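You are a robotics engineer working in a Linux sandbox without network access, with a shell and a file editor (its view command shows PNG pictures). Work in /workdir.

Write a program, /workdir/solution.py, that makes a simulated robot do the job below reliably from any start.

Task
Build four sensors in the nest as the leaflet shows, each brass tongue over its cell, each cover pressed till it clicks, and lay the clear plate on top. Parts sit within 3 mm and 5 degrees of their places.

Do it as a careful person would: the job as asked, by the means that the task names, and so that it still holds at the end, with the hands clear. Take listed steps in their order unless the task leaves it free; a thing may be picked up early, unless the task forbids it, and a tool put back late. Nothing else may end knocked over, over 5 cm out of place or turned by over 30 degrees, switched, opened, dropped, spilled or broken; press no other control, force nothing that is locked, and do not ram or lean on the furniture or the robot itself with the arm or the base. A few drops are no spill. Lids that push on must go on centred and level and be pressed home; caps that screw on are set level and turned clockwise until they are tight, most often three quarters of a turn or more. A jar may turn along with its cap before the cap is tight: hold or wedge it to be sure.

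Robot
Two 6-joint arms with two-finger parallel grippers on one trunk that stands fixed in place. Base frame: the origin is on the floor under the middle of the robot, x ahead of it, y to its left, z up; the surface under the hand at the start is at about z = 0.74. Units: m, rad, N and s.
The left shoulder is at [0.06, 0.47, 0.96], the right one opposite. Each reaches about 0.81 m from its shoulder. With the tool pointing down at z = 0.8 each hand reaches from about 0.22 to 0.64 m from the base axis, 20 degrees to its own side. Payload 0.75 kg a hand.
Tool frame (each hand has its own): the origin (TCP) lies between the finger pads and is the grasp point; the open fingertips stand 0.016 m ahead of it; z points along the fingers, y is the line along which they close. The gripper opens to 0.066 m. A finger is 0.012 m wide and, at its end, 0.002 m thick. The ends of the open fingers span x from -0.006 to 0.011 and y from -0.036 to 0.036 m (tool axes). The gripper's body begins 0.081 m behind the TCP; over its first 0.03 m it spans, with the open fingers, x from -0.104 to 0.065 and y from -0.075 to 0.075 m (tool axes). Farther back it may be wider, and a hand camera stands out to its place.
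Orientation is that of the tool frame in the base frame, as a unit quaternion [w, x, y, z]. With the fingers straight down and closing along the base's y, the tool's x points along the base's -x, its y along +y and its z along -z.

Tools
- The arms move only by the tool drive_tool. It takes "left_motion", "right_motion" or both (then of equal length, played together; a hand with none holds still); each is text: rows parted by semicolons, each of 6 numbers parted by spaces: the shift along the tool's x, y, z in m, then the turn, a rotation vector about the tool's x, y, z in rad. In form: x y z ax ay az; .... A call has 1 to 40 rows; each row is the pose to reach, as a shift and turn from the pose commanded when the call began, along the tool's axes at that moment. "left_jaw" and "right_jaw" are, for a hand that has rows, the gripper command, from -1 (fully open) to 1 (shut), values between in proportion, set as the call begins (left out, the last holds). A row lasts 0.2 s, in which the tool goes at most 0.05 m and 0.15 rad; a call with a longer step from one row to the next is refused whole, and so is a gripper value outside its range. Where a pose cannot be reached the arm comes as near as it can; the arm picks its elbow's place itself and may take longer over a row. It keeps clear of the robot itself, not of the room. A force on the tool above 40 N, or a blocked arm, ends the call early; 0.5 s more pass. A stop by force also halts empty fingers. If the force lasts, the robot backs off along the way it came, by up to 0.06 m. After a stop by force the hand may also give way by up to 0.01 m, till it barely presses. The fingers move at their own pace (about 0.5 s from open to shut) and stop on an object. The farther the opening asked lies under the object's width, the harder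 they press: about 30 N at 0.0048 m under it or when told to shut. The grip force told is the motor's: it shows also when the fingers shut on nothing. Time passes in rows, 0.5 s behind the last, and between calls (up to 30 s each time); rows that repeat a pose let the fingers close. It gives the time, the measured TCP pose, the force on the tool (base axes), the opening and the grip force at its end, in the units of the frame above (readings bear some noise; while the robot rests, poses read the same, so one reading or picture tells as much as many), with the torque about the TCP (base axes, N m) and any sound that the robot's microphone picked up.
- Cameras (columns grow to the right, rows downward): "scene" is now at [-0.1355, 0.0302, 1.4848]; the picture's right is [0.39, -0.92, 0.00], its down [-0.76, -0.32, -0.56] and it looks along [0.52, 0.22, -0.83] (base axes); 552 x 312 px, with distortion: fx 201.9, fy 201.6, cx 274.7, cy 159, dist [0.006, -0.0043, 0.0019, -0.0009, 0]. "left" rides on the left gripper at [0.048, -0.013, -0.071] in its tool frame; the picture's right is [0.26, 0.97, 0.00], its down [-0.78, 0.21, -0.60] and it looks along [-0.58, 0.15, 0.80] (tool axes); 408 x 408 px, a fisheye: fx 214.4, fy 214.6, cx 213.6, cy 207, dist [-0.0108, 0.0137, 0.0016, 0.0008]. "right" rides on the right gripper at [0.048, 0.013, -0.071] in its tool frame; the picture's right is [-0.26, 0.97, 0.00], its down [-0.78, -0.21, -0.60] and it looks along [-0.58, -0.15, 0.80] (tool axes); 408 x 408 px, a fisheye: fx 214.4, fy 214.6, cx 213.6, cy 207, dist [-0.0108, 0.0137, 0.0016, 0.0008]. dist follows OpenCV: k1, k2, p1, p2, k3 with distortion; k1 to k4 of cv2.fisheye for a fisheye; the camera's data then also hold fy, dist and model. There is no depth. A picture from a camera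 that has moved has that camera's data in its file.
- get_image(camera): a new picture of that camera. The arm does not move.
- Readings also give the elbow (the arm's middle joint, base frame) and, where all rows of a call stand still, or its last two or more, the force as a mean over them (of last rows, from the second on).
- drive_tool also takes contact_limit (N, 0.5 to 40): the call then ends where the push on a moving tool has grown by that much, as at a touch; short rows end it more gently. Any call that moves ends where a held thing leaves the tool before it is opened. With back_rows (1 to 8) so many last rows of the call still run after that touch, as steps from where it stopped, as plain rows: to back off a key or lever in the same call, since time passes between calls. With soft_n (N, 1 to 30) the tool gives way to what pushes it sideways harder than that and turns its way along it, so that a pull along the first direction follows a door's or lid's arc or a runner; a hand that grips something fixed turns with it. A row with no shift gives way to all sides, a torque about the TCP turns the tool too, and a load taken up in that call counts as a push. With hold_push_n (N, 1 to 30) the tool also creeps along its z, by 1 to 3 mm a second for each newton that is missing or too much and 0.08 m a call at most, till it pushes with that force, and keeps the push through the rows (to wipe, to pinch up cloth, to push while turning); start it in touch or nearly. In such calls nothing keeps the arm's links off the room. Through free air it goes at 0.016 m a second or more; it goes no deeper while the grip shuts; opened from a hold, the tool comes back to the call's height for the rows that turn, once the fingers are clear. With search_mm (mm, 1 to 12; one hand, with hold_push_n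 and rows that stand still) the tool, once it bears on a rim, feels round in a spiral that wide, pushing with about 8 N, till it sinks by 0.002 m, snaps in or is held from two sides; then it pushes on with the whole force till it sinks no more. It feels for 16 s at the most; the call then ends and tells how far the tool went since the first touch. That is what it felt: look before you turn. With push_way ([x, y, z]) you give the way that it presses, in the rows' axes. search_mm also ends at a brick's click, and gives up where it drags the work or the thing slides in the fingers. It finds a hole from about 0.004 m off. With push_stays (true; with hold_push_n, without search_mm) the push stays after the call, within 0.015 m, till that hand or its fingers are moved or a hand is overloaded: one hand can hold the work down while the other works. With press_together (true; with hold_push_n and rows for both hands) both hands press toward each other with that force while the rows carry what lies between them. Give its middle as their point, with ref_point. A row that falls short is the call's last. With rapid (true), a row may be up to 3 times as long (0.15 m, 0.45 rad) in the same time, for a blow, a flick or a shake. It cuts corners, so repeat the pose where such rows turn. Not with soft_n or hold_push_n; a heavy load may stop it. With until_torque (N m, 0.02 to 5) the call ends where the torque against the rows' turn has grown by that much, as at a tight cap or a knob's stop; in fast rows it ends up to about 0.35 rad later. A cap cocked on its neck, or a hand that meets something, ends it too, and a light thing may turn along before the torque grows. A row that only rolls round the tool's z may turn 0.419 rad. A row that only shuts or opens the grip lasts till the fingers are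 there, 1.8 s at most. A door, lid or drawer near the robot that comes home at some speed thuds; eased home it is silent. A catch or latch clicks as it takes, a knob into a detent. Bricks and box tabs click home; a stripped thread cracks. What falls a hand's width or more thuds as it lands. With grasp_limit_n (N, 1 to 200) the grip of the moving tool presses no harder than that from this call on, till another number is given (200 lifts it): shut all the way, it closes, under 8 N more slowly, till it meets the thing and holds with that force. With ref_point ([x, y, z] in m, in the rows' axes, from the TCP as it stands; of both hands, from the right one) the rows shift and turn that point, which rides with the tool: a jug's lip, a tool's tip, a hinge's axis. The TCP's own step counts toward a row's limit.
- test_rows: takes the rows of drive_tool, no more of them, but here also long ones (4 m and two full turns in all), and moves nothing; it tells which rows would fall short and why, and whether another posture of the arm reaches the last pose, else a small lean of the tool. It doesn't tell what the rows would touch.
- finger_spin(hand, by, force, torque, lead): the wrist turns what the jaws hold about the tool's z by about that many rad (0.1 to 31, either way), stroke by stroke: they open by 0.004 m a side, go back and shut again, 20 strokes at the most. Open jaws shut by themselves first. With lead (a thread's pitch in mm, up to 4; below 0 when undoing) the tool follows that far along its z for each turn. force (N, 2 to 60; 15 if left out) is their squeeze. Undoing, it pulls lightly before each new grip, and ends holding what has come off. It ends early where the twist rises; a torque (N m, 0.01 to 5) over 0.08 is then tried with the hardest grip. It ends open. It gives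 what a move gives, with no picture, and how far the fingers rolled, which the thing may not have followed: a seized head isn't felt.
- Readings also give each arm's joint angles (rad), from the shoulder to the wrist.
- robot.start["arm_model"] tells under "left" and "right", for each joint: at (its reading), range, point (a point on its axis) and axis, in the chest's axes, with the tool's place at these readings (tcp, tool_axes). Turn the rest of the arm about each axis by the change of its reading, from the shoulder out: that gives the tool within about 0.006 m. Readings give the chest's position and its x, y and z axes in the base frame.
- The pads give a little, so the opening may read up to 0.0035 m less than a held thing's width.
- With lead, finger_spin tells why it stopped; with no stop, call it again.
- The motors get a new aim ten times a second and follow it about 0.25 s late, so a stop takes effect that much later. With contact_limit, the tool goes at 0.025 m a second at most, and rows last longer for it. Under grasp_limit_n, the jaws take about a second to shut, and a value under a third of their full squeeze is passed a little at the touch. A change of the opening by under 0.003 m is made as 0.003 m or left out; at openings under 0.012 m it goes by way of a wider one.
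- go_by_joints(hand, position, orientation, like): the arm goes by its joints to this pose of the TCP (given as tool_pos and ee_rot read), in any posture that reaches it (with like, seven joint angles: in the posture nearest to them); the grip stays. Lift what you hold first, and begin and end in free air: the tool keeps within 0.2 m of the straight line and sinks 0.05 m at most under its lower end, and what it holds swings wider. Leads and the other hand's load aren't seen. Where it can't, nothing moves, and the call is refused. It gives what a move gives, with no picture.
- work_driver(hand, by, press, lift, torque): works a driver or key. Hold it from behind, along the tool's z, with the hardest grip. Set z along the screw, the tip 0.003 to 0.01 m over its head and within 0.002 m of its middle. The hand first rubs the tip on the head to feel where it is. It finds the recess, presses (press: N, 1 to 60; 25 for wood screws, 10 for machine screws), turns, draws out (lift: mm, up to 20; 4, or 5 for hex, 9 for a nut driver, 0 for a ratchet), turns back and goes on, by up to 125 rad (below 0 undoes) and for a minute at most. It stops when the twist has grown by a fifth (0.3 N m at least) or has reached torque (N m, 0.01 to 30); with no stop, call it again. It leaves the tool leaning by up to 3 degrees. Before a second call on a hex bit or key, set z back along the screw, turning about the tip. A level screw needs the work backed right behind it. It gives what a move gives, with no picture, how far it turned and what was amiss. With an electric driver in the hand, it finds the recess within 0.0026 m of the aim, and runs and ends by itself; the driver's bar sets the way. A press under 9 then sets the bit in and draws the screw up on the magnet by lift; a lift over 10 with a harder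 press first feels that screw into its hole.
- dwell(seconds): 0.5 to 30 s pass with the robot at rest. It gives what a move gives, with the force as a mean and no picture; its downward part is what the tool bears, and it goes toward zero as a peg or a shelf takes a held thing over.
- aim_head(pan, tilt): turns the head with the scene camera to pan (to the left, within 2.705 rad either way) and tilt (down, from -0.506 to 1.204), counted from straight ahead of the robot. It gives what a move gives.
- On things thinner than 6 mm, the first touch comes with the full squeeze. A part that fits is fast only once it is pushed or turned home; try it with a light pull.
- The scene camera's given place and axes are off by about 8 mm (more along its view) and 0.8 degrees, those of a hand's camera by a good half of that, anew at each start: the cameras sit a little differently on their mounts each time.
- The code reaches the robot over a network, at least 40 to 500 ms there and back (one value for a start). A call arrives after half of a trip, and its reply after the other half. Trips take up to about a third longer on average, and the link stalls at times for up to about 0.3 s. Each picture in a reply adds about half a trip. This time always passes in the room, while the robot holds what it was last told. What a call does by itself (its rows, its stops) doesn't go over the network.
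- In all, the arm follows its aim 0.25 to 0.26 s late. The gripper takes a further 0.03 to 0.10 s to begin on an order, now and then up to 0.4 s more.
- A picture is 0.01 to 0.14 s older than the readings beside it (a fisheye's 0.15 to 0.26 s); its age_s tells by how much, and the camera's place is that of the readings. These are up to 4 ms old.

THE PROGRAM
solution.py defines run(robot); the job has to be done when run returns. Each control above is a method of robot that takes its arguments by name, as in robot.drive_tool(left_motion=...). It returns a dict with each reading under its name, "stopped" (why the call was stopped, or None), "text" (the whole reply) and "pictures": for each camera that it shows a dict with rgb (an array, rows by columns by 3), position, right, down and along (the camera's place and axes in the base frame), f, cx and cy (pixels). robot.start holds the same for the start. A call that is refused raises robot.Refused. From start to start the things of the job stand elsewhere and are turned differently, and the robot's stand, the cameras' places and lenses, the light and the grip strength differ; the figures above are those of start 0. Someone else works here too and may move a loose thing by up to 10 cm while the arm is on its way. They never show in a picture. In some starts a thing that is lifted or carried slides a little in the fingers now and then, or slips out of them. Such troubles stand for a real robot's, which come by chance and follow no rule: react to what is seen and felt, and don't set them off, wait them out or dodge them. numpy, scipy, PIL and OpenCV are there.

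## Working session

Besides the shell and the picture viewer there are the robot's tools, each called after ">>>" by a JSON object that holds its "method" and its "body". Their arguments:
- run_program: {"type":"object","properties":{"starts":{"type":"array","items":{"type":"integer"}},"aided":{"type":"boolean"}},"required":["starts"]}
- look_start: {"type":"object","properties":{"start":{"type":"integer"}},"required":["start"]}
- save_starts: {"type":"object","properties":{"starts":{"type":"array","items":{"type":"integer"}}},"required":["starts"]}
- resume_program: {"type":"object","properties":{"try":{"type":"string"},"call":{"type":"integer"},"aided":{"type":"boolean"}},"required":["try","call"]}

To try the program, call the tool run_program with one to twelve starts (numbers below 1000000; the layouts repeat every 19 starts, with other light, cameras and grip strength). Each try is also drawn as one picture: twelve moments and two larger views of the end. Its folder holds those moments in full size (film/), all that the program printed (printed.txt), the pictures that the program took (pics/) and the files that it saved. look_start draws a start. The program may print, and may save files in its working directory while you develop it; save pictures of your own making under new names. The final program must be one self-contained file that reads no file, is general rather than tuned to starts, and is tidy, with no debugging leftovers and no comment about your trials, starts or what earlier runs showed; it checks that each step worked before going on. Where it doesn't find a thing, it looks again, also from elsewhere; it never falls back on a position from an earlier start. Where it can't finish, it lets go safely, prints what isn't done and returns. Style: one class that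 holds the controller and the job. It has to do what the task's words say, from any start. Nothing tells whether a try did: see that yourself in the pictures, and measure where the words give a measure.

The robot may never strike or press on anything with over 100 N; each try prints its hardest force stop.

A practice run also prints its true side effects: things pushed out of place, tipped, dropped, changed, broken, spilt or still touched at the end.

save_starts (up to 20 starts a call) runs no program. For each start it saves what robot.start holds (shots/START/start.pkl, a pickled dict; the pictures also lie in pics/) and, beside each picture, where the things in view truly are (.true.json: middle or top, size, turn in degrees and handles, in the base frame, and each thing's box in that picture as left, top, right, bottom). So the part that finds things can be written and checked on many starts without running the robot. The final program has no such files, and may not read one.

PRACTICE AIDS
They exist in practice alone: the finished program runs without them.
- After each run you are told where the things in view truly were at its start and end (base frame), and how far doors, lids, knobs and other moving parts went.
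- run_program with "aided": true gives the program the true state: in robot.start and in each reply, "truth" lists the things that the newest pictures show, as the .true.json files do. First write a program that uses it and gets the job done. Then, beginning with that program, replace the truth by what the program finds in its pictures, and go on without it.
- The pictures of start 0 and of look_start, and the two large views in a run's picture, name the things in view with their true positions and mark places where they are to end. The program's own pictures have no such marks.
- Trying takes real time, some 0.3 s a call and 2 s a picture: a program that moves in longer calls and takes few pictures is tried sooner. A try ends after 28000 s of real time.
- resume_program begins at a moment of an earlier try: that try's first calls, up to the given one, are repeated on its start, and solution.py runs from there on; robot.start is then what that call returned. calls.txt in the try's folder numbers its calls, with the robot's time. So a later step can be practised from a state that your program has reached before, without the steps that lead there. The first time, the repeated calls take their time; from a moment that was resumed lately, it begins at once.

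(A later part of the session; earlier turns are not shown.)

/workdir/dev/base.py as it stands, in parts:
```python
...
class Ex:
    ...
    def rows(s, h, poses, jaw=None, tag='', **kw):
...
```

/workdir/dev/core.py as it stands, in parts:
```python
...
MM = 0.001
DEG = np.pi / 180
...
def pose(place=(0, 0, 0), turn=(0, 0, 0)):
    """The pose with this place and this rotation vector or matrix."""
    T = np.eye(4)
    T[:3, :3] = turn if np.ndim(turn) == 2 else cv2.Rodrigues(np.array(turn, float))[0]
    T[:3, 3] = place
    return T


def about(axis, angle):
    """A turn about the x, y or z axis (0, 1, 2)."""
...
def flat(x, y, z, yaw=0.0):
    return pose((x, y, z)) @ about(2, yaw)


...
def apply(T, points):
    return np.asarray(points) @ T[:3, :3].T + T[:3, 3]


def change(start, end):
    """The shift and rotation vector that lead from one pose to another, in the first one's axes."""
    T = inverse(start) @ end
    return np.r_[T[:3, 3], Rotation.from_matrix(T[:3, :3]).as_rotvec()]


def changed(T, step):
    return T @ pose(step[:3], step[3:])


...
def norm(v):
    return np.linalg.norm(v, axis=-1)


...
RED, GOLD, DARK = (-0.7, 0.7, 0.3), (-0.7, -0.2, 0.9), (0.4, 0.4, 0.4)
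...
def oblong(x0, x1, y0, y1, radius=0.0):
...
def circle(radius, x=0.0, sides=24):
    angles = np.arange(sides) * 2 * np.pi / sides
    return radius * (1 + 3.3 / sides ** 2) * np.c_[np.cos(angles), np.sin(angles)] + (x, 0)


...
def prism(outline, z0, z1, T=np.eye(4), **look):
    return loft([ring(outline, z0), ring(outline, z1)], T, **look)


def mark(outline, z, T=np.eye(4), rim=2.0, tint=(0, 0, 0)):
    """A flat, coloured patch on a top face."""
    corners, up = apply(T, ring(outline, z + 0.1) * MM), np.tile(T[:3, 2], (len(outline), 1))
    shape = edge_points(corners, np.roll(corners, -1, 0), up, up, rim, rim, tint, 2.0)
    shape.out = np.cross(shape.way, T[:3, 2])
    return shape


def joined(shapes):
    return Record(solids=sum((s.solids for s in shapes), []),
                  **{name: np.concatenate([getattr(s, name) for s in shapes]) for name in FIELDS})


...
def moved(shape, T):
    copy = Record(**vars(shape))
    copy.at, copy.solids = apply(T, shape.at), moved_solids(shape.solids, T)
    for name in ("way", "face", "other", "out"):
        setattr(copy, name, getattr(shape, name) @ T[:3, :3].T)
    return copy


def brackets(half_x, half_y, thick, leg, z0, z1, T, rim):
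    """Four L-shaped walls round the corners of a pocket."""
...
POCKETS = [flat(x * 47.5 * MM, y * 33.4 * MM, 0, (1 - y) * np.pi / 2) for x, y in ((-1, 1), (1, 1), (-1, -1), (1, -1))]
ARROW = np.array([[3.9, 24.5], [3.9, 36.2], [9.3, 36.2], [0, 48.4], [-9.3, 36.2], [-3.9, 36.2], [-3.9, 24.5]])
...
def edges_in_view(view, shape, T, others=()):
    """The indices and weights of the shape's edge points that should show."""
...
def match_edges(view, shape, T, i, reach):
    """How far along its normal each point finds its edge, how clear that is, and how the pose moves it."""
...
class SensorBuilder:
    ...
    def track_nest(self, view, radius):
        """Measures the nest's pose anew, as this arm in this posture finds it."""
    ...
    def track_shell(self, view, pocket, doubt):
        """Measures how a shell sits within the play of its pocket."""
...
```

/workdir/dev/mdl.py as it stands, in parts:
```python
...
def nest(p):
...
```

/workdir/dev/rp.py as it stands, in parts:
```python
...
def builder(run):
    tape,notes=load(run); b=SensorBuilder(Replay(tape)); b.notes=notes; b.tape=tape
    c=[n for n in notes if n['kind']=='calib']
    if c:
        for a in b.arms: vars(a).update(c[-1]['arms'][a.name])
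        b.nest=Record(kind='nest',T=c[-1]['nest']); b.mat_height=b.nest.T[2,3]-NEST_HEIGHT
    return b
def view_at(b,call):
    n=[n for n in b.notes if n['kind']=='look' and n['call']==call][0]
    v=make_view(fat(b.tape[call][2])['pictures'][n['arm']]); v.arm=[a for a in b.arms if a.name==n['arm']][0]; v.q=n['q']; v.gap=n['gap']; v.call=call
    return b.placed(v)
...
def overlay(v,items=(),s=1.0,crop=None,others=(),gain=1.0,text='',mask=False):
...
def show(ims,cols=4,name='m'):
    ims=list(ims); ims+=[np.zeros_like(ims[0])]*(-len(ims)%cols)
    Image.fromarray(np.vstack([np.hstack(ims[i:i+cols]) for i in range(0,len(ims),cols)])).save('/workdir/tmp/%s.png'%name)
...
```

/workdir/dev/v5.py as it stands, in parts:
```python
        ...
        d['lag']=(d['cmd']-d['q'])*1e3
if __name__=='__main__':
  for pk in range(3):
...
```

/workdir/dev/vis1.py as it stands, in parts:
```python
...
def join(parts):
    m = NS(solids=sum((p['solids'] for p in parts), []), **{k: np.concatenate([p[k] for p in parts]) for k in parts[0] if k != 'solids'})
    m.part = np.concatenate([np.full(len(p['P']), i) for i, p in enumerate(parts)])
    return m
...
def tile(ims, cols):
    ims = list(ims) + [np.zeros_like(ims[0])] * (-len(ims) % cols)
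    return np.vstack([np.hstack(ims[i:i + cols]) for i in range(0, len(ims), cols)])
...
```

```bash
cd /workdir; cat src/g_job.py; cat dev/wrap.py dev/hooks.py dev/x_views.py dev/rp.py
```

```text
    # ------------------------------------------------------------ knowing where things are

    def assembly(self):
        """The nest with all that sits in it, in its own axes."""
        pieces = [SHAPES["nest"]]
        for sensor in self.sensors:
            for kind in sensor:
                if kind in ("shell", "cover") or kind != "plate" and "cover" not in sensor:
                    pieces.append(moved(SHAPES[kind], sensor[kind] if kind == "shell" else sensor["shell"] @ sensor[kind]))
        return joined(pieces)

    def seat(self, kind, pocket):
        """The pose that a part has when it is home."""
        if kind == "plate":
            return self.nest.T @ SEATS[kind].T
        return self.nest.T @ (POCKETS[pocket] if kind == "shell" else self.sensors[pocket]["shell"] @ SEATS[kind].T)

    def obstacles(self, but=None):
        return joined([moved(self.assembly(), self.nest.T)]
                      + [moved(SHAPES[part.kind], part.T) for part in self.loose if part is not but])

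    def open_ground(self):
        """The map's cells on and round the mat that no known thing covers."""
        near = (map_distance(self.mat) < 0.1) & (np.abs(MAP[..., 0] - self.far_edge + 0.19) < 0.195)
        return near & (map_distance(map_outline(self.obstacles().solids)) > 4 * MM)

    def discover(self, views, kind, wanted):
        """Looks for so many more loose parts of a kind in these views."""
        places = blobs(views, kind, self.mat_height, self.open_ground())
        for tilts, enough in ((LEVEL, KINDS[kind].sure), (TILTS, KINDS[kind].sure * 0.75)):
            for place in places[:14 if tilts is LEVEL else wanted + 5]:
                if wanted > 0 and self.open_ground()[map_cell(place)]:
                    found = identify(views, kind, place, self.mat_height, tilts)
                    if found.score > enough and self.open_ground()[map_cell(found.T[:3, 3])]:
                        self.loose.append(Record(kind=kind, T=found.T, tries=0))
                        wanted -= 1
        return wanted == 0

    def take_stock(self, views):
        """Maps the mat and finds the parts on it."""
        shares = colour_map(views, self.mat_height)
        self.mat = mat_outline(shares)
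        self.far_edge = MAP[self.mat][:, 0].max() + 0.015
        self.taken = cv2.morphologyEx((shares[..., MAT] < 0.5).astype(np.uint8), cv2.MORPH_OPEN, np.ones((2, 2), np.uint8)) > 0
        for kind, traits in KINDS.items():
            self.discover(views, kind, traits.count)

    def forget(self, part):
        self.loose = [other for other in self.loose if other is not part]

    def relocate(self, views, part, radius):
        """Fits a loose part near where it was last seen; tells whether it is still there."""
        shape, others = SHAPES[part.kind], self.obstacles(but=part).solids
        level = slope_of(part.T) < 0.09
        expected = levelled(part.T) if level else part.T
        cov = spread(radius, 3 * MM, 0.008 if level else 0.12, 0.1)
        shifts = grid((radius, radius / 4), (radius, radius / 4), (2 * MM, 2 * MM))
        turns = [expected @ about(2, turn) for turn in ((0,) if part.kind == "cell" else (-0.06, 0, 0.06))]
        found = best_of(judged(fit(views, shape, T, cov, (5, 4, 3, 2, 2), expected, others, 0.5 * MM), views, part.kind)
                        for T in search(views[-1], shape, turns, shifts, others=others))
        if found.score < KINDS[part.kind].sure * 0.9:
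            raise Mishap(f"the {part.kind} is not where it was")
        part.T = found.T
        return found

    def track_nest(self, view, radius):
        """Measures the nest's pose anew, as this arm in this posture finds it."""
        arm, shape = view.arm, self.assembly()
        others = [] if arm.held is None or arm.held.kind == "plate" else self.held_solids(view)
        cov = spread(radius, radius / 2, radius * 2, radius * 3)
        starts = search(view, shape, [self.nest.T], grid((radius, radius / 4), (radius, radius / 4), (0, 1)), 2.0, 2, others)
        found = best_of(fit([view], shape, T, cov, (7, 5, 3, 2, 2), self.nest.T, others) for T in starts)
        if found.score < 0.25:
            raise Mishap("the nest is not where it was")
        self.nest.T = found.T

    def track_shell(self, view, pocket, doubt):
        """Measures how a shell sits within the play of its pocket."""
        sensor, around = self.sensors[pocket], self.obstacles().solids
        T = self.nest.T @ sensor["shell"]
        others = around + ([] if view.arm.held is None else self.held_solids(view))
        found = fit([view], SHAPES["shell"], T, spread(doubt, 0.1 * MM, 0.001, doubt * 20), (3, 2, 2), others=others)
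        if found.score > 0.25:
            sensor["shell"] = inverse(self.nest.T) @ found.T
        return found

    @staticmethod
    def held_solids(view):
        held = view.arm.held
        return moved_solids(SHAPES[held.kind].solids, view.T @ inverse(view.arm.mount) @ held.grip)

    def track_held(self, view):
        """Measures how the part sits in the fingers; it may have slid since the last look."""
        arm, part = view.arm, view.arm.held
        tool, shape = view.T @ inverse(arm.mount), SHAPES[part.kind]
        swivel = 0.1 if part.rough else 0.02 if part.kind == "plate" else 0.008
        cov = slide_spread(part.grip, (1.5 * MM, 0.3 * MM, 1.5 * MM, swivel, 0.04, swivel))
        found = fit([view], shape, tool @ part.grip, cov, (5, 4, 3, 2, 2))
        part.grip = inverse(tool) @ found.T
        return found

    # ------------------------------------------------------------ planning

    def has_room(self, T, gap, obstacles):
        """Whether the open gripper keeps clear of everything at this pose and just above it."""
        fingers = finger_shape(round(gap, 3))
        points, body = apply(T, fingers.at), apply(T, GRIPPER_BODY.at)
        floor = [self.mat_height - MAT_THICKNESS * ~self.mat[map_cell(p)] for p in (points, body)]
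        if (points[:, 2] - floor[0]).min() < -3 * MM or (body[:, 2] - floor[1]).min() < 10 * MM:
            return False
        if (body[:, 0] - 0.4 * (body[:, 2] - self.mat_height)).max() > self.far_edge:
            return False
        return all(distance_between(fingers, S, obstacles) > 0.5 * MM and distance_between(GRIPPER_BODY, S, obstacles) > 7 * MM
                   for S in (T, raised(T, 5 * MM)))

    def options(self, kind, T, rough):
        """All grips of a part at this pose that an arm can reach, the easiest first."""
        grips = [grip for grip in GRIPS[kind] if rough or not grip.rough]
        tools = T @ np.array([grip.T for grip in grips])
        found = [Record(arm=arm, grip=grip, T=tool, cost=cost) for arm in self.arms
                 for grip, tool, cost in zip(grips, tools, strain(arm, tools)) if cost < np.inf]
        return sorted(found, key=lambda option: option.cost + option.grip.cost)

    def roomy(self, options, kind, T, but, opening, most):
        """The first so many options that leave the gripper room."""
        obstacles, good = joined([self.obstacles(but), moved(SHAPES[kind], T)]), []
        for option in options:
            if len(good) < most and self.has_room(option.T, option.grip.width + opening, obstacles):
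                good.append(option)
        return good

    def plan_direct(self, part, pocket, endings):
        """The easiest way to take a part with a grip that also serves at its seat."""
        plans = []
        for T in look_alikes(part.kind, part.T):
            for end in endings:
                cost = float(strain(end.arm, T @ end.grip.T)) + end.cost + end.grip.cost + 2 * part.tries
                if cost < np.inf:
                    plans.append(Record(part=part, pocket=pocket, arm=end.arm, grip=end.grip, source=T, T=T @ end.grip.T,
                                        relay=None, cost=cost))
        return self.roomy(sorted(plans, key=lambda plan: plan.cost), part.kind, part.T, part, OPEN_WIDE, 1)

    def plan_relay(self, part, pocket, endings):
        """A way to lay a part down on the mat where a grip that serves at its seat can take it."""
        shape = SHAPES[part.kind]
        starts = self.roomy(self.options(part.kind, part.T, True), part.kind, part.T, part, OPEN_WIDE, 16)
        room = map_distance(self.taken | ~self.mat | map_outline(self.obstacles().solids))
        spots = MAP[::5, ::5][room[::5, ::5] > 0.016]
        poses = np.array([flat(x, y, self.mat_height, yaw * DEG) for x, y in spots if abs(y) < 0.33 for yaw in range(0, 360, 20)])
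        outline = np.c_[shape.at[::max(1, len(shape.at) // 80)], np.ones(len(shape.at))[::max(1, len(shape.at) // 80)]]
        margin = room[map_cell((poses @ outline.T).transpose(0, 2, 1))].min(1)
        poses, margin = poses[margin > 7 * MM], margin[margin > 7 * MM]
        if not (starts and len(poses)):
            return []
        lay = np.array([strain(s.arm, poses @ s.grip.T) + s.cost + s.grip.cost for s in starts])
        turns = look_alikes(part.kind, np.eye(4))[::3 if part.kind == "cell" else 1]
        takes = [(end, turn) for end in endings[:24] for turn in turns]
        take = np.array([strain(end.arm, poses @ turn @ end.grip.T) + end.cost + end.grip.cost for end, turn in takes])
        total = lay.min(0) + take.min(0) + 0.02 / margin
        for k in np.argsort(total)[:60]:
            start, (end, turn), T = starts[lay[:, k].argmin()], takes[take[:, k].argmin()], poses[k]
            both = [Record(T=T @ start.grip.T, grip=start.grip), Record(T=T @ turn @ end.grip.T, grip=end.grip)]
            if total[k] < np.inf and len(self.roomy(both, part.kind, T, part, OPEN_WIDE + 6 * MM, 2)) == 2:
                return [Record(part=part, pocket=pocket, arm=start.arm, grip=start.grip, source=part.T, T=start.T,
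                               relay=T, cost=total[k] + RELAY_COST + 2 * part.tries)]
        return []

    def plan(self, kind, pockets):
        """The easiest move that brings a loose part of this kind to one of these pockets, or toward it."""
        parts, endings = [part for part in self.loose if part.kind == kind], {}
        for pocket in pockets:
            T = raised(self.seat(kind, pocket), 1.6 * MM)
            endings[pocket] = self.roomy(self.options(kind, T, False), kind, T, None, OPEN_NARROW, 60)
        plans = [plan for pocket in pockets for part in parts for plan in self.plan_direct(part, pocket, endings[pocket])]
        for pocket in pockets:
            for part in parts:
                if endings[pocket] and all(plan.cost > RELAY_COST + 3 and plan.relay is None for plan in plans):
                    plans += self.plan_relay(part, pocket, endings[pocket])
        return min(plans, key=lambda plan: plan.cost, default=None)

    # ------------------------------------------------------------ handling parts

    def pick(self, plan):
        """Takes a loose part as planned."""
        arm, part, grip = plan.arm, plan.part, plan.grip
        part.T, part.tries = plan.source, part.tries + 0.25
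        self.travel(arm, drawn_in(arm, raised(plan.T, 0.02) @ pose((0, 0, -0.035))), grip.width + OPEN_WIDE)
        views = [self.look(arm)]
        self.relocate(views, part, 8 * MM)
        if strain(arm, part.T @ grip.T) == np.inf:
            raise Mishap(f"the {part.kind} is out of this grip's reach")
        self.glide(arm, raised(part.T @ grip.T, 14 * MM))
        views.append(self.look(arm))
        self.relocate(views, part, 3 * MM)
        T = part.T @ grip.T
        self.home_in(arm, raised(T, 8 * MM), PADS, (1.0,))
        self.home_in(arm, T, PADS, (0.7, 0.5, 0.5, 0.5))
        self.set_gap(arm, 0.0)
        slip = change(grip.T, inverse(part.T) @ self.tool(arm)) * (1, 0, 1, 0, 1, 0)
        self.forget(part)
        part.grip, part.rough, part.width, arm.held = inverse(changed(grip.T, slip)), grip.rough, grip.width, part
        self.lift(arm, 0.02, 6 * MM)
        if not grip.width - 6 * MM < self.gap(arm) < grip.width + 2 * MM:
            raise Mishap("the grip missed")
        if part.kind in ("shell", "module", "cover"):
            self.taken &= map_distance(map_outline(moved_solids(SHAPES[part.kind].solids, part.T))) > 12 * MM

    def release(self, arm):
        """Opens the fingers as far as there is room and draws them clear."""
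        part, arm.held = arm.held, None
        part.T, obstacles = self.tool(arm) @ part.grip, self.obstacles()
        roomy = self.has_room(raised(self.tool(arm), 2.5 * MM), part.width + OPEN_WIDE + 3 * MM, obstacles)
        self.set_gap(arm, part.width + (OPEN_WIDE if roomy else OPEN_NARROW))
        self.lift(arm, 16 * MM)
        self.glide(arm, drawn_in(arm, raised(self.tool(arm), 8 * MM) @ pose((0, 0, -0.015))), gap=WIDEST)
        return part

    def lay_down(self, arm, T):
        """Lays the held part on the mat."""
        part = arm.held
        self.travel(arm, drawn_in(arm, raised(T @ inverse(part.grip), 0.02)))
        self.track_held(self.look(arm))
        self.glide(arm, raised(T @ inverse(part.grip), -2.5 * MM), step=4 * MM)
        self.loose.append(self.release(arm))
        part.T = flat(*part.T[:2, 3], self.mat_height, yaw_of(part.T))

    def sight_seat(self, arm, pocket, radius):
        """Measures the held part and its seat in one picture; gives the seat's pose."""
        view, kind = self.look(arm), arm.held.kind
        self.track_held(view)
        self.track_nest(view, radius)
        if kind not in ("shell", "plate"):
            self.track_shell(view, pocket, 0.3 * MM)
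        return self.seat(kind, pocket)

    def insert(self, arm, pocket):
        """Lowers the held part into its seat; when it lands on a guide, it is lifted and tried again."""
        part, fits = arm.held, SEATS[arm.held.kind]
        seat = self.seat(part.kind, pocket)
        self.travel(arm, drawn_in(arm, raised(seat @ inverse(part.grip), fits.entry + 0.022)))
        seat = self.sight_seat(arm, pocket, 6 * MM)
        self.glide(arm, raised(seat @ inverse(part.grip), fits.entry + 9 * MM))
        seat = self.sight_seat(arm, pocket, 2 * MM)
        for aside in AIMS:
            goal, ends = seat @ pose(aside * fits.play) @ inverse(part.grip), apply(part.grip, ENDS[part.kind])
            self.home_in(arm, raised(goal, fits.entry + 2.5 * MM), ends)
            miss = apply(self.tool(arm), ends) - apply(goal, ends)
            self.nudge(arm, miss[:, 2].max() - fits.inside + 2.5 * MM, ends, -0.3 * miss, 0.7 * MM)
            seat = self.sight_seat(arm, pocket, 2 * MM)
            miss = apply(inverse(seat) @ self.tool(arm) @ part.grip, ENDS[part.kind]) - ENDS[part.kind]
            if self.is_down(part.kind, miss):
                if miss[:, 2].max() > 1.3 * MM:
                    self.lift(arm, -miss[:, 2].max() - 0.5 * MM, 2 * MM)
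                return
            self.lift(arm, fits.entry - fits.inside + 9 * MM)
        raise Mishap(f"the {part.kind} does not go in")

    def is_down(self, kind, miss):
        return miss[:, 2].max() < SEATS[kind].inside

    def check_seated(self, arm, part, pocket):
        """Looks whether a released part sits in its place, and notes how."""
        view = self.look(arm)
        self.track_nest(view, 3 * MM)
        seat = self.seat(part.kind, pocket)
        found = fit([view], SHAPES[part.kind], seat, spread(1.5 * MM, 1 * MM, 0.03, 0.03), (5, 4, 3, 2, 2), others=self.obstacles().solids)
        if part.kind == "shell":
            self.sensors[pocket]["shell"] = POCKETS[pocket]
            self.track_shell(view, pocket, 1 * MM)
        else:
            self.sensors[pocket][part.kind] = SEATS[part.kind].T
        return found

    def press_cover(self, arm, pocket):
        """Presses the middle of a cover with the shut fingers, ever harder, until it clicks."""
        top = apply(self.seat("cover", pocket), UP * 12 * MM)
        outward = np.arctan2(*(top - arm.shoulder)[1::-1])
        poses = [flat(*top, outward) @ about(1, -lean) @ DOWN @ pose(-TIP - (4.8 * MM * min(lean / 0.1, 1), 0, 0)) for lean in np.arange(0, 0.9, 0.05)]
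        T = min(poses, key=lambda T: strain(arm, T) + 2 * (1 + T[2, 2]))
        self.travel(arm, drawn_in(arm, raised(T, 0.02)), 0.0)
        before = self.nest.T
        self.track_nest(self.look(arm), 4 * MM)
        T = self.nest.T @ inverse(before) @ T
        self.glide(arm, raised(T, 10 * MM))
        self.home_in(arm, raised(T, 4 * MM), PADS, (1.0, 0.6))
        self.lift(arm, -5 * MM)
        rest, give = joints_for(arm, arm.command), -jacobian(arm, self.joints(arm), TIP)[2] / STIFFNESS
        clicked = False
        for force in (6, 10, 14, 18, 22, 26, 30, 34):
            self.send(arm, [within_reach(rest + give * force)] * 3)
            clicked = "click" in self.reading["text"]
            if clicked:
                break
        self.send(arm, [rest] * 2)
        self.lift(arm, 0.03, 8 * MM)
        return clicked

    # ------------------------------------------------------------ the job

    def next_step(self):
        """The kind of part that the leaflet asks for next, and the pockets that lack it."""
        for kind, pockets in STEPS:
            if lacking := [pocket for pocket in pockets if kind not in self.sensors[pocket]]:
                return kind, lacking
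        return None

    def install(self, kind, pockets):
        """Brings one part of this kind home in one of these pockets, or a stage nearer."""
        plan = self.plan(kind, pockets)
        if plan is None:
            raise CannotFinish(f"no {kind} can be brought to its place")
        self.pick(plan)
        if plan.relay is not None:
            self.lay_down(plan.arm, plan.relay)
            return
        self.insert(plan.arm, plan.pocket)
        self.check_seated(plan.arm, self.release(plan.arm), plan.pocket)
        if kind == "cover":
            self.press_cover(plan.arm, plan.pocket)

    def work(self):
        while step := self.next_step():
            self.install(*step)
        for arm in self.arms:
            self.park(arm)

    def run(self):
        self.take_stock(self.get_bearings())
        self.work()


def run(robot):
    SensorBuilder(robot).run()

# ---- development logger
import pickle as _pk, time as _time, traceback as _tb
_PLAIN = ('clock', 'chest position', 'chest axes', 'head pan, tilt')
class _Tape:
    def __init__(s, robot): s.r = robot; s.start = robot.start; s.Refused = robot.Refused; s.tape = [('start', {}, s.slim(robot.start))]; s.notes = []; s.states = {}; s.truth = robot.start.get('truth')
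    def slim(s, d): return {k: ({c: {**{a: b for a, b in p.items() if a != 'rgb'}, 'png': cv2.imencode('.png', p['rgb'])[1]} for c, p in v.items() if c != 'scene'} if k == 'pictures' and v else v) for k, v in d.items()}
    def __getattr__(s, name):
        def call(**kw):
            out = getattr(s.r, name)(**kw); s.tape.append((name, kw, s.slim(out)))
            if out.get('stopped'): print('STOP', len(s.tape) - 1, name, out['stopped'][:100])
            for line in out['text'].splitlines():
                if line.split(':')[0] not in _PLAIN and not line.startswith(('left', 'right', 'truth')): open('log.txt', 'a').write('%4d TEXT %s\n' % (len(s.tape) - 1, line[:200])) if name != 'get_image' else 0
            return out
        return call
def _note(b, kind, **kw): b.robot.notes.append(dict(kind=kind, call=len(b.robot.tape) - 1, **kw))
class _Dev(SensorBuilder):
    def follow(s, arm, path, *a, **kw):
        q0 = s.joints(arm); out = super().follow(arm, path, *a, **kw)
        _note(s, 'move', arm=arm.name, q0=q0, goal=path[-1], before=path[-2] if len(path) > 1 else q0, cmd=joints_for(arm, arm.command) + arm.offset, q=s.joints(arm), held=arm.held and arm.held.kind, offset=arm.offset.copy(), n=len(path), ok=out)
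        return out
    def look(s, arm):
        v = super().look(arm); v.call = len(s.robot.tape) - 1
        _note(s, 'look', arm=arm.name, q=v.q, gap=v.gap, T=v.T); return v
    def calibrate_mount(s, arm, views):
        m = arm.mount; r = super().calibrate_mount(arm, views); print('mount', arm.name, 'score %.2f' % r, (change(np.eye(4), arm.mount @ inverse(m)) * 1e3).round(1), (np.sqrt(np.diag(arm.mount_cov)) * 1e3).round(2)); return r
    def calibrate_joints(s, sightings):
        r = super().calibrate_joints(sightings)
        print('calib rms %.2f' % r, [sum(v.arm is a for v, _, _ in sightings) for a in s.arms], 'nest', s.nest.T[:3, 3].round(4), round(yaw_of(s.nest.T) / DEG, 1))
        _note(s, 'calib', arms={a.name: dict(offset=a.offset.copy(), mount=a.mount, seen_mount=a.seen_mount) for a in s.arms}, nest=s.nest.T, rms=r); return r
#DEVHOOKS
def run(robot):
    np.set_printoptions(suppress=True, linewidth=200); t = _Tape(robot); t0 = _time.time()
    try: _Dev(t).run()
    except Exception: print(_tb.format_exc()[-1500:])
    print('real %.0f s cpu %.0f' % (_time.time() - t0, _time.process_time()))
    _pk.dump(dict(tape=t.tape, notes=t.notes, states=t.states), open('tape.pkl', 'wb'))
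    def log(s, *a):
        line = '%4d ' % (len(s.robot.tape) - 1) + ' '.join(x if isinstance(x, str) else np.array2string(np.array(x), precision=1, floatmode='fixed') for x in a)
        open('log.txt', 'a').write(line + '\n')
    def relocate(s, views, part, radius):
        T0 = part.T; r = super().relocate(views, part, radius)
        s.log('relocate', part.kind, '%.2f' % r.score, change(T0, part.T) * 1e3); _note(s, 'fit', what=part.kind, view=views[-1].call, T=part.T, how='relocate'); return r
    def track_nest(s, view, radius):
        T0 = s.nest.T; r = super().track_nest(view, radius)
        s.log('nest', change(T0, s.nest.T) * 1e3); _note(s, 'fit', what='nest', view=view.call, T=s.nest.T, how='nest', sensors=[dict(x) for x in s.sensors]); return r
    def track_shell(s, view, pocket, doubt):
        r = super().track_shell(view, pocket, doubt)
        s.log('shell', str(pocket), '%.2f %d' % (r.score, r.amount), change(POCKETS[pocket], s.sensors[pocket]['shell']) * 1e3); _note(s, 'fit', what='shell', view=view.call, T=r.T, how='shell'); return r
    def track_held(s, view):
        p = view.arm.held; T0 = p.grip; r = super().track_held(view)
        s.log('held', p.kind, '%.2f %d' % (r.score, r.amount), change(T0, p.grip) * 1e3, 'sd', np.sqrt(np.diag(r.cov)) * 1e3, 'gap %.1f' % (view.gap * 1e3)); _note(s, 'fit', what=p.kind, view=view.call, T=r.T, how='held', grip=p.grip); return r
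    def home_in(s, arm, T, points, *a, **kw):
        n = len(s.robot.tape); r = super().home_in(arm, T, points, *a, **kw)
        s.log('home', 'n=%d' % (len(s.robot.tape) - n), ((apply(s.tool(arm), points) - apply(T, points)) * 1e3).ravel()); return r
    def install(s, kind, pockets):
        s.robot.states[len(s.robot.tape) - 1] = _pk.dumps({k: v for k, v in vars(s).items() if k not in ('robot', 'reading', 'recent')})
        return super().install(kind, pockets)
    def is_down(s, kind, miss):
        r = super().is_down(kind, miss); s.log('DOWN?', str(r), (miss * 1e3).ravel()); return r
    def check_seated(s, arm, part, pocket):
        r = super().check_seated(arm, part, pocket)
        s.log('SEATED', part.kind, str(pocket), '%.2f' % r.score, change(s.seat(part.kind, pocket), r.T) * 1e3); _note(s, 'fit', what=part.kind, view=len(s.robot.tape) - 1, T=r.T, how='seated'); return r
    def press_cover(s, arm, pocket):
        r = super().press_cover(arm, pocket); s.log('PRESS', str(r)); return r
    def plan(s, kind, pockets):
        p = super().plan(kind, pockets)
        if p: s.log('PLAN', kind, str(p.pocket), p.arm.name, 'relay' if p.relay is not None else '', 'lean %d' % (np.arctan2(-p.grip.T[2, 0], -p.grip.T[2, 2]) / DEG), 'cost %.1f' % p.cost, p.part.T[:3, 3] * 1e3, 'slope %d' % (slope_of(p.part.T) / DEG))
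        return p
    def next_step(s):
        n = sum(len(x) for x in s.sensors)
        if n in (4, 5, 6, 7, 17) and n not in s.done:
            s.done.add(n); point = apply(s.nest.T @ POCKETS[0], (0, 0, .01)) if n < 17 else s.nest.T[:3, 3]
            arm = s.arms[0] if point[1] > 0 else s.arms[1]; out = np.arctan2(*(point - arm.shoulder)[1::-1])
            for twist, lean, roll in ((0, 0, 0), (0, .5, 0), (2.6, 0.1, 0), (1.4, .2, 0), (-1.4, .2, 0), (2.6, .5, 0)):
                T = flat(*point, out) @ about(1, -lean) @ about(2, twist) @ DOWN @ pose((-.02, 0, -.045 - .03 * (n == 17)))
                s.travel(arm, drawn_in(arm, T), WIDEST); v = s.look(arm); _note(s, 'study', n=n, view=v.call, nest=s.nest.T, sensors=[dict(x) for x in s.sensors])
        return super().next_step()
"""offline helpers: load tapes, rebuild views, draw overlays"""
import sys,pickle,glob,time; sys.path.insert(0,'/workdir/dev')
from core import *
from PIL import Image
np.set_printoptions(precision=4,suppress=True,linewidth=190)
def load(run):
    d=pickle.load(open(glob.glob('/workdir/runs/%s/tape.pkl'%run)[0],'rb')); return d['tape'],d['notes']
def fat(r):
    if not r.get('pictures'): return r
    return {**r,'pictures':{c:{**p,'rgb':cv2.imdecode(p['png'],1)} for c,p in r['pictures'].items()}}
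class Replay:
    Refused=type('Refused',(Exception,),{})
    def __init__(s,tape): s.tape=tape; s.k=0; s.start=fat(tape[0][2])
    def __getattr__(s,name):
        def call(**kw):
            s.k+=1; n,_,r=s.tape[s.k]; assert n==name,(s.k,n,name); return fat(r)
        return call
def builder(run):
    tape,notes=load(run); b=SensorBuilder(Replay(tape)); b.notes=notes; b.tape=tape
    c=[n for n in notes if n['kind']=='calib']
    if c:
        for a in b.arms: vars(a).update(c[-1]['arms'][a.name])
        b.nest=Record(kind='nest',T=c[-1]['nest']); b.mat_height=b.nest.T[2,3]-NEST_HEIGHT
    return b
def view_at(b,call):
    n=[n for n in b.notes if n['kind']=='look' and n['call']==call][0]
    v=make_view(fat(b.tape[call][2])['pictures'][n['arm']]); v.arm=[a for a in b.arms if a.name==n['arm']][0]; v.q=n['q']; v.gap=n['gap']; v.call=call
    return b.placed(v)
def all_views(b): return [view_at(b,n['call']) for n in b.notes if n['kind']=='look']
COL=[(255,0,255),(255,255,0),(0,255,0),(0,160,255)]
def overlay(v,items=(),s=1.0,crop=None,others=(),gain=1.0,text='',mask=False):
    im=np.clip(255*(v.rgb/255.)**(1/gain),0,255).astype(np.uint8)
    if mask: im[cv2.morphologyEx(v.free.astype(np.uint8),cv2.MORPH_GRADIENT,np.ones((2,2)))>0]=(255,0,0)
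    im=cv2.resize(im,None,fx=s,fy=s,interpolation=cv2.INTER_CUBIC)
    for k,(m,T) in enumerate(items):
        i,w=edges_in_view(v,m,T,others)
        if len(i):
          for u in (project(v,apply(T,m.at[i]))+.5)*s-.5: cv2.circle(im,(int(u[0]*16),int(u[1]*16)),12,COL[k%4],-1,cv2.LINE_AA,4)
    if crop is not None:
        c,r=crop; c=project(v,np.array(c)[None])[0] if len(c)==3 else c; im=cv2.getRectSubPix(im,(int(round(2*r*s)),)*2,(float(int(c[0]*s)),float(int(c[1]*s))))
    im=np.ascontiguousarray(im[::-1,::-1]); cv2.putText(im,text,(3,13),0,.45,(255,255,0),1,cv2.LINE_AA); return im
def show(ims,cols=4,name='m'):
    ims=list(ims); ims+=[np.zeros_like(ims[0])]*(-len(ims)%cols)
    Image.fromarray(np.vstack([np.hstack(ims[i:i+cols]) for i in range(0,len(ims),cols)])).save('/workdir/tmp/%s.png'%name)
NAMES={'sensor shell':'shell','button cell':'cell','radio module':'module','snap cover':'cover','weight plate':'plate','sensor nest':'nest'}
def truth_at(b,call):
    while not b.tape[call][2].get('truth'): call-=1
    T=b.tape[call][2]['truth']; T=T['things'] if isinstance(T,dict) else T; out=[]
    for t in T:
        k=NAMES[t['name']]; P=flat(*t['centre'],t['yaw']*DEG)@pose({'shell':(0,-.0205,-.012),'module':(.0075,0,-.004),'cell':(0,0,-.0025),'cover':(0,0,-.006),'plate':(0,0,-.017),'nest':(0,0,-.016)}[k])
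        out.append(Record(kind=k,T=P,tilt=t['tilt']))
    return out
def calibrated(run):
    tape,notes=load(run); b=SensorBuilder(Replay(tape)); b.tape=tape; b.notes=notes; V=b.get_bearings(); return b,V
```

```bash
cd /workdir; cat > dev/v11.py <<'E'
from rp import *
b=builder('013_start5')
S=[n for n in b.notes if n['kind']=='study']
ims=[]
for n in S:
    v=view_at(b,n['view']); b.nest.T=n['nest']; b.sensors=[dict(x) for x in n['sensors']]
    b.track_nest(v,4*MM); r=b.track_shell(v,0,1*MM)
    print(n['view'],r.score, norm(v.T[:3,3]-r.T[:3,3]))
    ims.append(overlay(v,[],s=3.5,crop=(apply(r.T,(0,0.005,0.01)),75),gain=1.8,text=str(n['view'])))
show(ims,3)
T=b.tape[-1][2]['truth']; print(T)
E
cd dev; python3 v11.py
```

```text
213 0.40095540885205644 0.14107339722591442
217 0.4328346012694288 0.13831240516935808
221 0.44144450432979404 0.1398062955736446
225 0.4165403164804969 0.13951400944103637
229 0.4776756618966701 0.1404374680587799
234 0.35594274260453884 0.13993157963655034
[{'name': 'sensor nest', 'centre': [0.459, 0.002, 0.779], 'size': [0.24, 0.17, 0.056], 'yaw': -88.0, 'tilt': 0, 'foot_top_z': [0.751, 0.807]}, {'name': 'sensor shell', 'centre': [0.408, -0.047, 0.777], 'size': [0.072, 0.075, 0.024], 'yaw': 92.0, 'tilt': 0, 'foot_top_z': [0.765, 0.789]}, {'name': 'button cell', 'centre': [0.441, -0.174, 0.761], 'size': [0.024, 0.024, 0.005], 'yaw': -88.0, 'tilt': 0, 'foot_top_z': [0.759, 0.764]}, {'name': 'radio module', 'centre': [0.315, -0.336, 0.755], 'size': [0.041, 0.023, 0.008], 'yaw': 8.0, 'tilt': 0, 'foot_top_z': [0.751, 0.759]}, {'name': 'sensor shell', 'centre': [0.511, 0.05, 0.777], 'size': [0.072, 0.075, 0.024], 'yaw': -88.0, 'tilt': 0, 'foot_top_z': [0.765, 0.789]}, {'name': 'button cell', 'centre': [0.429, -0.063, 0.784], 'size': [0.024, 0.024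, 0.005], 'yaw': -25.0, 'tilt': 6, 'foot_top_z': [0.78, 0.788]}, {'name': 'radio module', 'centre': [0.578, -0.162, 0.755], 'size': [0.041, 0.023, 0.008], 'yaw': -129.0, 'tilt': 0, 'foot_top_z': [0.751, 0.759]}, {'name': 'sensor shell', 'centre': [0.514, -0.043, 0.777], 'size': [0.072, 0.075, 0.024], 'yaw': -87.0, 'tilt': 0, 'foot_top_z': [0.765, 0.789]}, {'name': 'button cell', 'centre': [0.445, -0.29, 0.761], 'size': [0.024, 0.024, 0.005], 'yaw': -88.0, 'tilt': 0, 'foot_top_z': [0.759, 0.764]}, {'name': 'radio module', 'centre': [0.394, -0.338, 0.755], 'size': [0.041, 0.023, 0.008], 'yaw': -164.0, 'tilt': 0, 'foot_top_z': [0.751, 0.759]}, {'name': 'sensor shell', 'centre': [0.403, 0.047, 0.777], 'size': [0.072, 0.075, 0.024], 'yaw': 92.0, 'tilt': 0, 'foot_top_z': [0.765, 0.789]}, {'name': 'button cell', 'centre': [0.448, -0.348, 0.761], 'size': [0.024, 0.024, 0.005], 'yaw': -88.0, 'tilt': 0, 'foot_top_z': [0.759, 0.764]}, {'name': 'radio module', 'centre': [0.309, -0.224, 0.755], 'size': [0.041, 0.023, 0.008], 'yaw': 105.0, 'tilt': 0, 'foot_top_z': [0.751, 0.759]}, {'name': 'weight plate', 'centre': [0.557, 0.276, 0.776], 'size': [0.228, 0.08, 0.034], 'yaw': -88.0, 'tilt': 0, 'foot_top_z': [0.759, 0.793]}, {'name': 'snap cover', 'centre': [0.319, -0.031, 0.757], 'size': [0.072, 0.034, 0.012], 'yaw': -122.0, 'tilt': 0, 'foot_top_z': [0.751, 0.763]}, {'name': 'snap cover', 'centre': [0.521, -0.311, 0.757], 'size': [0.072, 0.034, 0.012], 'yaw': -88.0, 'tilt': 0, 'foot_top_z': [0.751, 0.763]}]
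```

View /workdir/tmp/m.png

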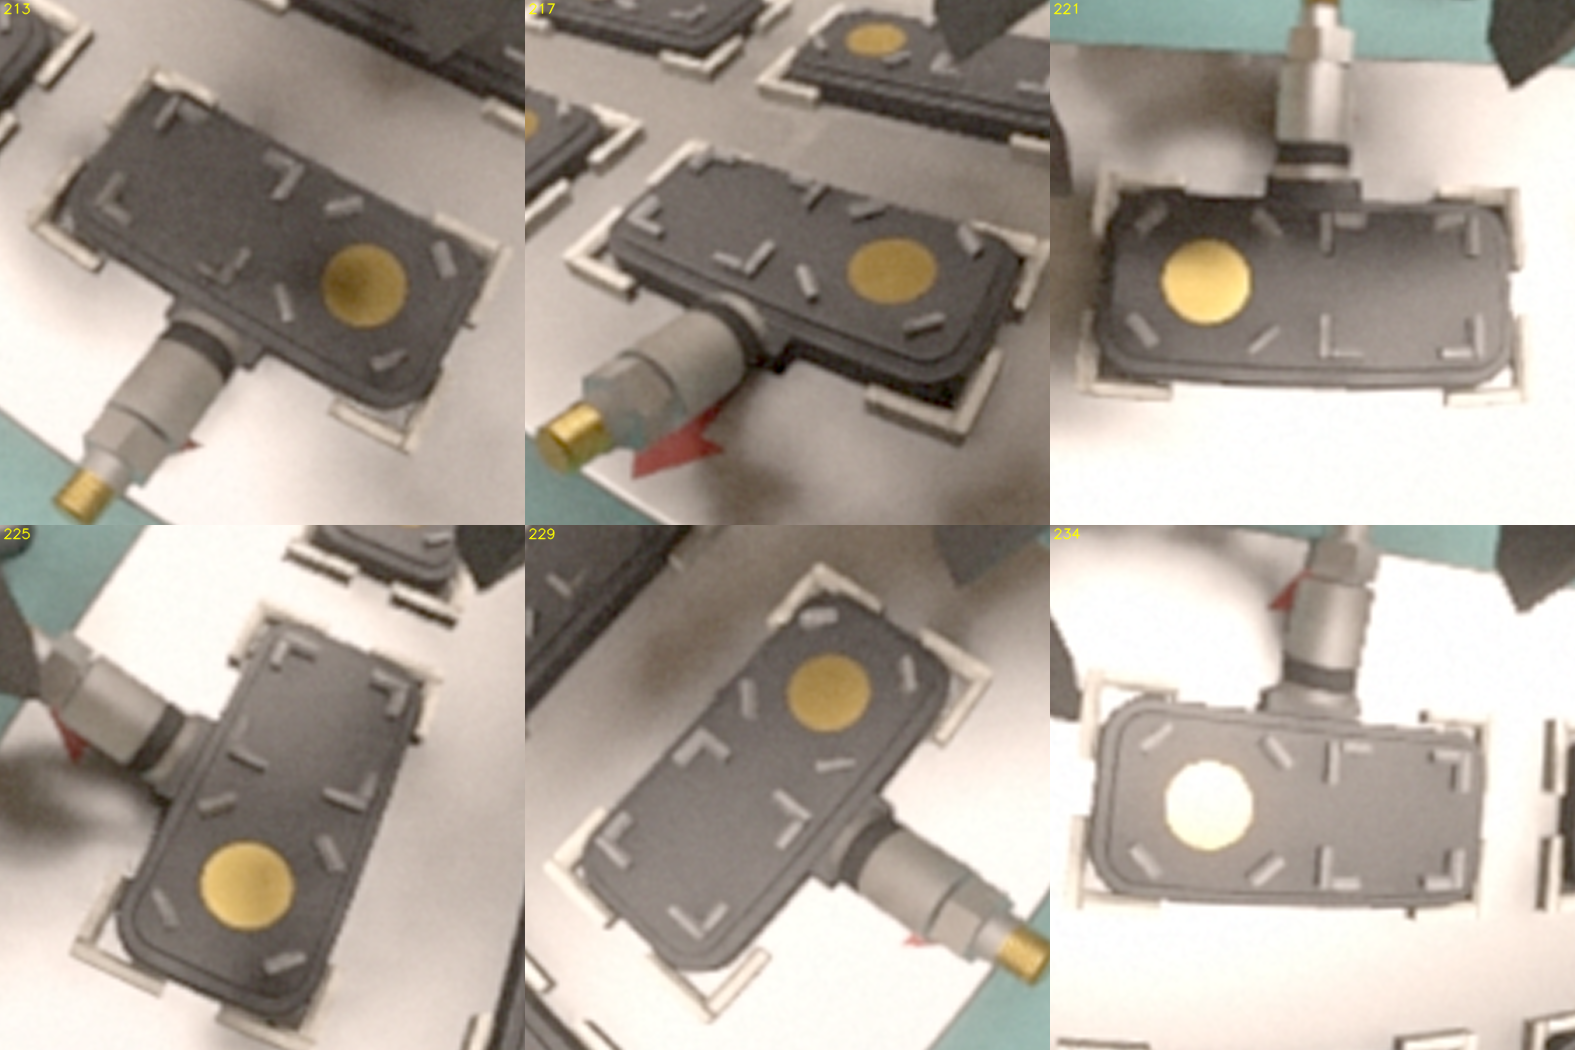

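```bash
cd /workdir; cat > dev/bun.py <<'E'
"""multi-view fit of shape parameters.  scene(p)-> shape in common axes; T0[k] = its pose for view k"""
from rp import *
def bundle(views,Ts,scene,p,free,iters=(3,3,2,2,2,1.5),prior=3.0,verbose=True,occl=None):
    p=dict(p); Ts=list(Ts); n=len(free)
    for reach in iters:
        S=scene(p); D=[]
        for k in free:
            for h in (1e-3,-1e-3):
                S2=scene({**p,k:p[k]+h})
                if len(S2.at)==len(S.at): D.append((S2.at-S.at)/h); break
            else: raise Exception(k)
        D=np.array(D); rows=[]
        for j,(v,T) in enumerate(zip(views,Ts)):
            i,w=edges_in_view(v,S,T,() if occl is None else occl(v)); off,clear,share,rate=match_edges(v,S,T,i,reach)
            J=np.zeros((len(i),n+6*len(views))); J[:,:n]=np.einsum('kni,ni->nk',D[:,i],rate[:,:3]); J[:,n+6*j:n+6*j+6]=rate
            rows.append(np.c_[off,clear*share*np.sqrt(w),J])
        R=np.vstack(rows); off,w,J=R[:,0],R[:,1],R[:,2:]; x=np.zeros(J.shape[1])
        H=np.diag(np.r_[np.ones(n)/prior**2,np.tile([1e5]*3+[1e4]*3,len(views))])
        for it in range(6):
            t=w/(1+((off-J@x)/max(.5,reach/(1.5+it)))**2)**2/.25; A=J.T@(J*t[:,None])+H; x=np.linalg.solve(A,J.T@(t*off))
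        for k,d in zip(free,x): p[k]+=d
        Ts=[changed(T,x[n+6*j:n+6*j+6]) for j,T in enumerate(Ts)]
    sd=np.sqrt(np.diag(np.linalg.inv(A)))
    if verbose: print('  '.join('%s %.2f±%.2f'%(k,p[k],s) for k,s in zip(free,sd)))
    return p,Ts
E
cat > dev/v12.py <<'E'
from bun import *
b=builder('013_start5')
S=[n for n in b.notes if n['kind']=='study']
V=[];Ts=[]
for n in S:
    v=view_at(b,n['view']); b.nest.T=n['nest']; b.sensors=[dict(x) for x in n['sensors']]
    b.track_nest(v,4*MM); V.append(v); Ts.append(b.nest.T)
p=dict(hx=36,hy=17,r=8,ledge=8,sx=33.5,sy=14.5,sr=5,floor=10.7,pad=10.7,padr=7.1,padx=-17.5,blk=8.75,blky=21,blkz=10.7,rib=13.4,ri=13.2,rt=1.6,rl=3,mx=14.75,mhx=11.75,mhy=10.6,mt=1.6,ml=5,mtop=13.4,
 sy0=18.6,sz=7.2,sa=20,r1=6.6,l1=22,r2=6.2,l2=29.4,r3=3.3,l3=41,px=47.5,py=33.4,bx=37,by=18,bt=3,bl=13,bh=5,pin=42,pinx=103,pinr=3.6,z0=0.0)
for k in range(4):
    d=change(POCKETS[k],b.sensors[k]['shell']); p.update({'x%d'%k:d[0]*1e3,'y%d'%k:d[1]*1e3,'a%d'%k:d[5]/DEG})
def shell(p):
    g=Record(**p)
    pieces=[prism(oblong(-g.hx,g.hx,-g.hy,g.hy,g.r),g.z0,g.ledge,crease=.3),prism(oblong(-g.sx,g.sx,-g.sy,g.sy,g.sr),g.ledge,g.floor,rim=.3),mark(circle(g.padr,g.padx),g.pad+.05,tint=GOLD),prism(oblong(-g.blk,g.blk,17,g.blky),1,g.blkz,rim=.3)]
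    pieces+=[prism(oblong(g.ri,g.ri+g.rt,-g.rl,g.rl),g.floor,g.rib,flat(g.padx*MM,0,0,a*DEG),rim=.5) for a in (45,135,225,315)]
    pieces+=brackets(g.mhx,g.mhy,g.mt,g.ml,g.floor,g.mtop,pose((g.mx*MM,0,0)),.5)
    stem=pose((0,g.sy0*MM,g.sz*MM))@about(0,g.sa*DEG-np.pi/2)
    pieces+=[prism(circle(r,sides=12),z0,z1,stem,rim=rim,crease=0) for r,z0,z1,rim in ((g.r1,2,g.l1,.7),(g.r2,g.l1,g.l2,.3),(g.r3,g.l2,g.l3,.7))]
    return joined(pieces)
def scene(p):
    g=Record(**p); slab=prism(oblong(-120,120,-85,85),-14,0,crease=1.,spacing=3.)
    slab.rim,slab.crease=(w*(slab.at[:,2]>-.1*MM) for w in (slab.rim,slab.crease))
    pieces=[slab]+[prism(circle(g.pinr,s*g.pinx,12),0,g.pin,rim=.5) for s in (-1,1)]; sh=shell(p)
    for k,(x,y) in enumerate(((-1,1),(1,1),(-1,-1),(1,-1))):
        P=flat(x*g.px*MM,y*g.py*MM,0,(1-y)*np.pi/2)
        pieces+=[mark(ARROW,0,P,tint=RED)]+brackets(g.bx,g.by,g.bt,g.bl,0,g.bh,P,.5)+[moved(sh,P@flat(p['x%d'%k]*MM,p['y%d'%k]*MM,0,p['a%d'%k]*DEG))]
    return joined(pieces)
if __name__=='__main__':
    p,Ts=bundle(V,Ts,scene,p,[k for k in p if k not in ('sy0','z0')])
    pickle.dump((p,Ts),open('../tmp/shell.pkl','wb'))
    sc=scene(p)
    show([overlay(v,[(sc,T)],s=3.5,crop=(apply(T@POCKETS[0],(0,0.005,0.01)),75),gain=1.8) for v,T in zip(V,Ts)],3)
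E
cd dev; time python3 v12.py
```

```text
Traceback (most recent call last):
  File "/workdir/dev/v12.py", line 29, in <module>
    p,Ts=bundle(V,Ts,scene,p,[k for k in p if k not in ('sy0','z0')])
         ~~~~~~^^^^^^^^^^^^^^^^^^^^^^^^^^^^^^^^^^^^^^^^^^^^^^^^^^^^^^
  File "/workdir/dev/bun.py", line 11, in bundle
    else: raise Exception(k)
          ^^^^^^^^^^^^^^^^^^
Exception: sr

real	0m1.981s
user	0m2.050s
sys	0m0.095s
```

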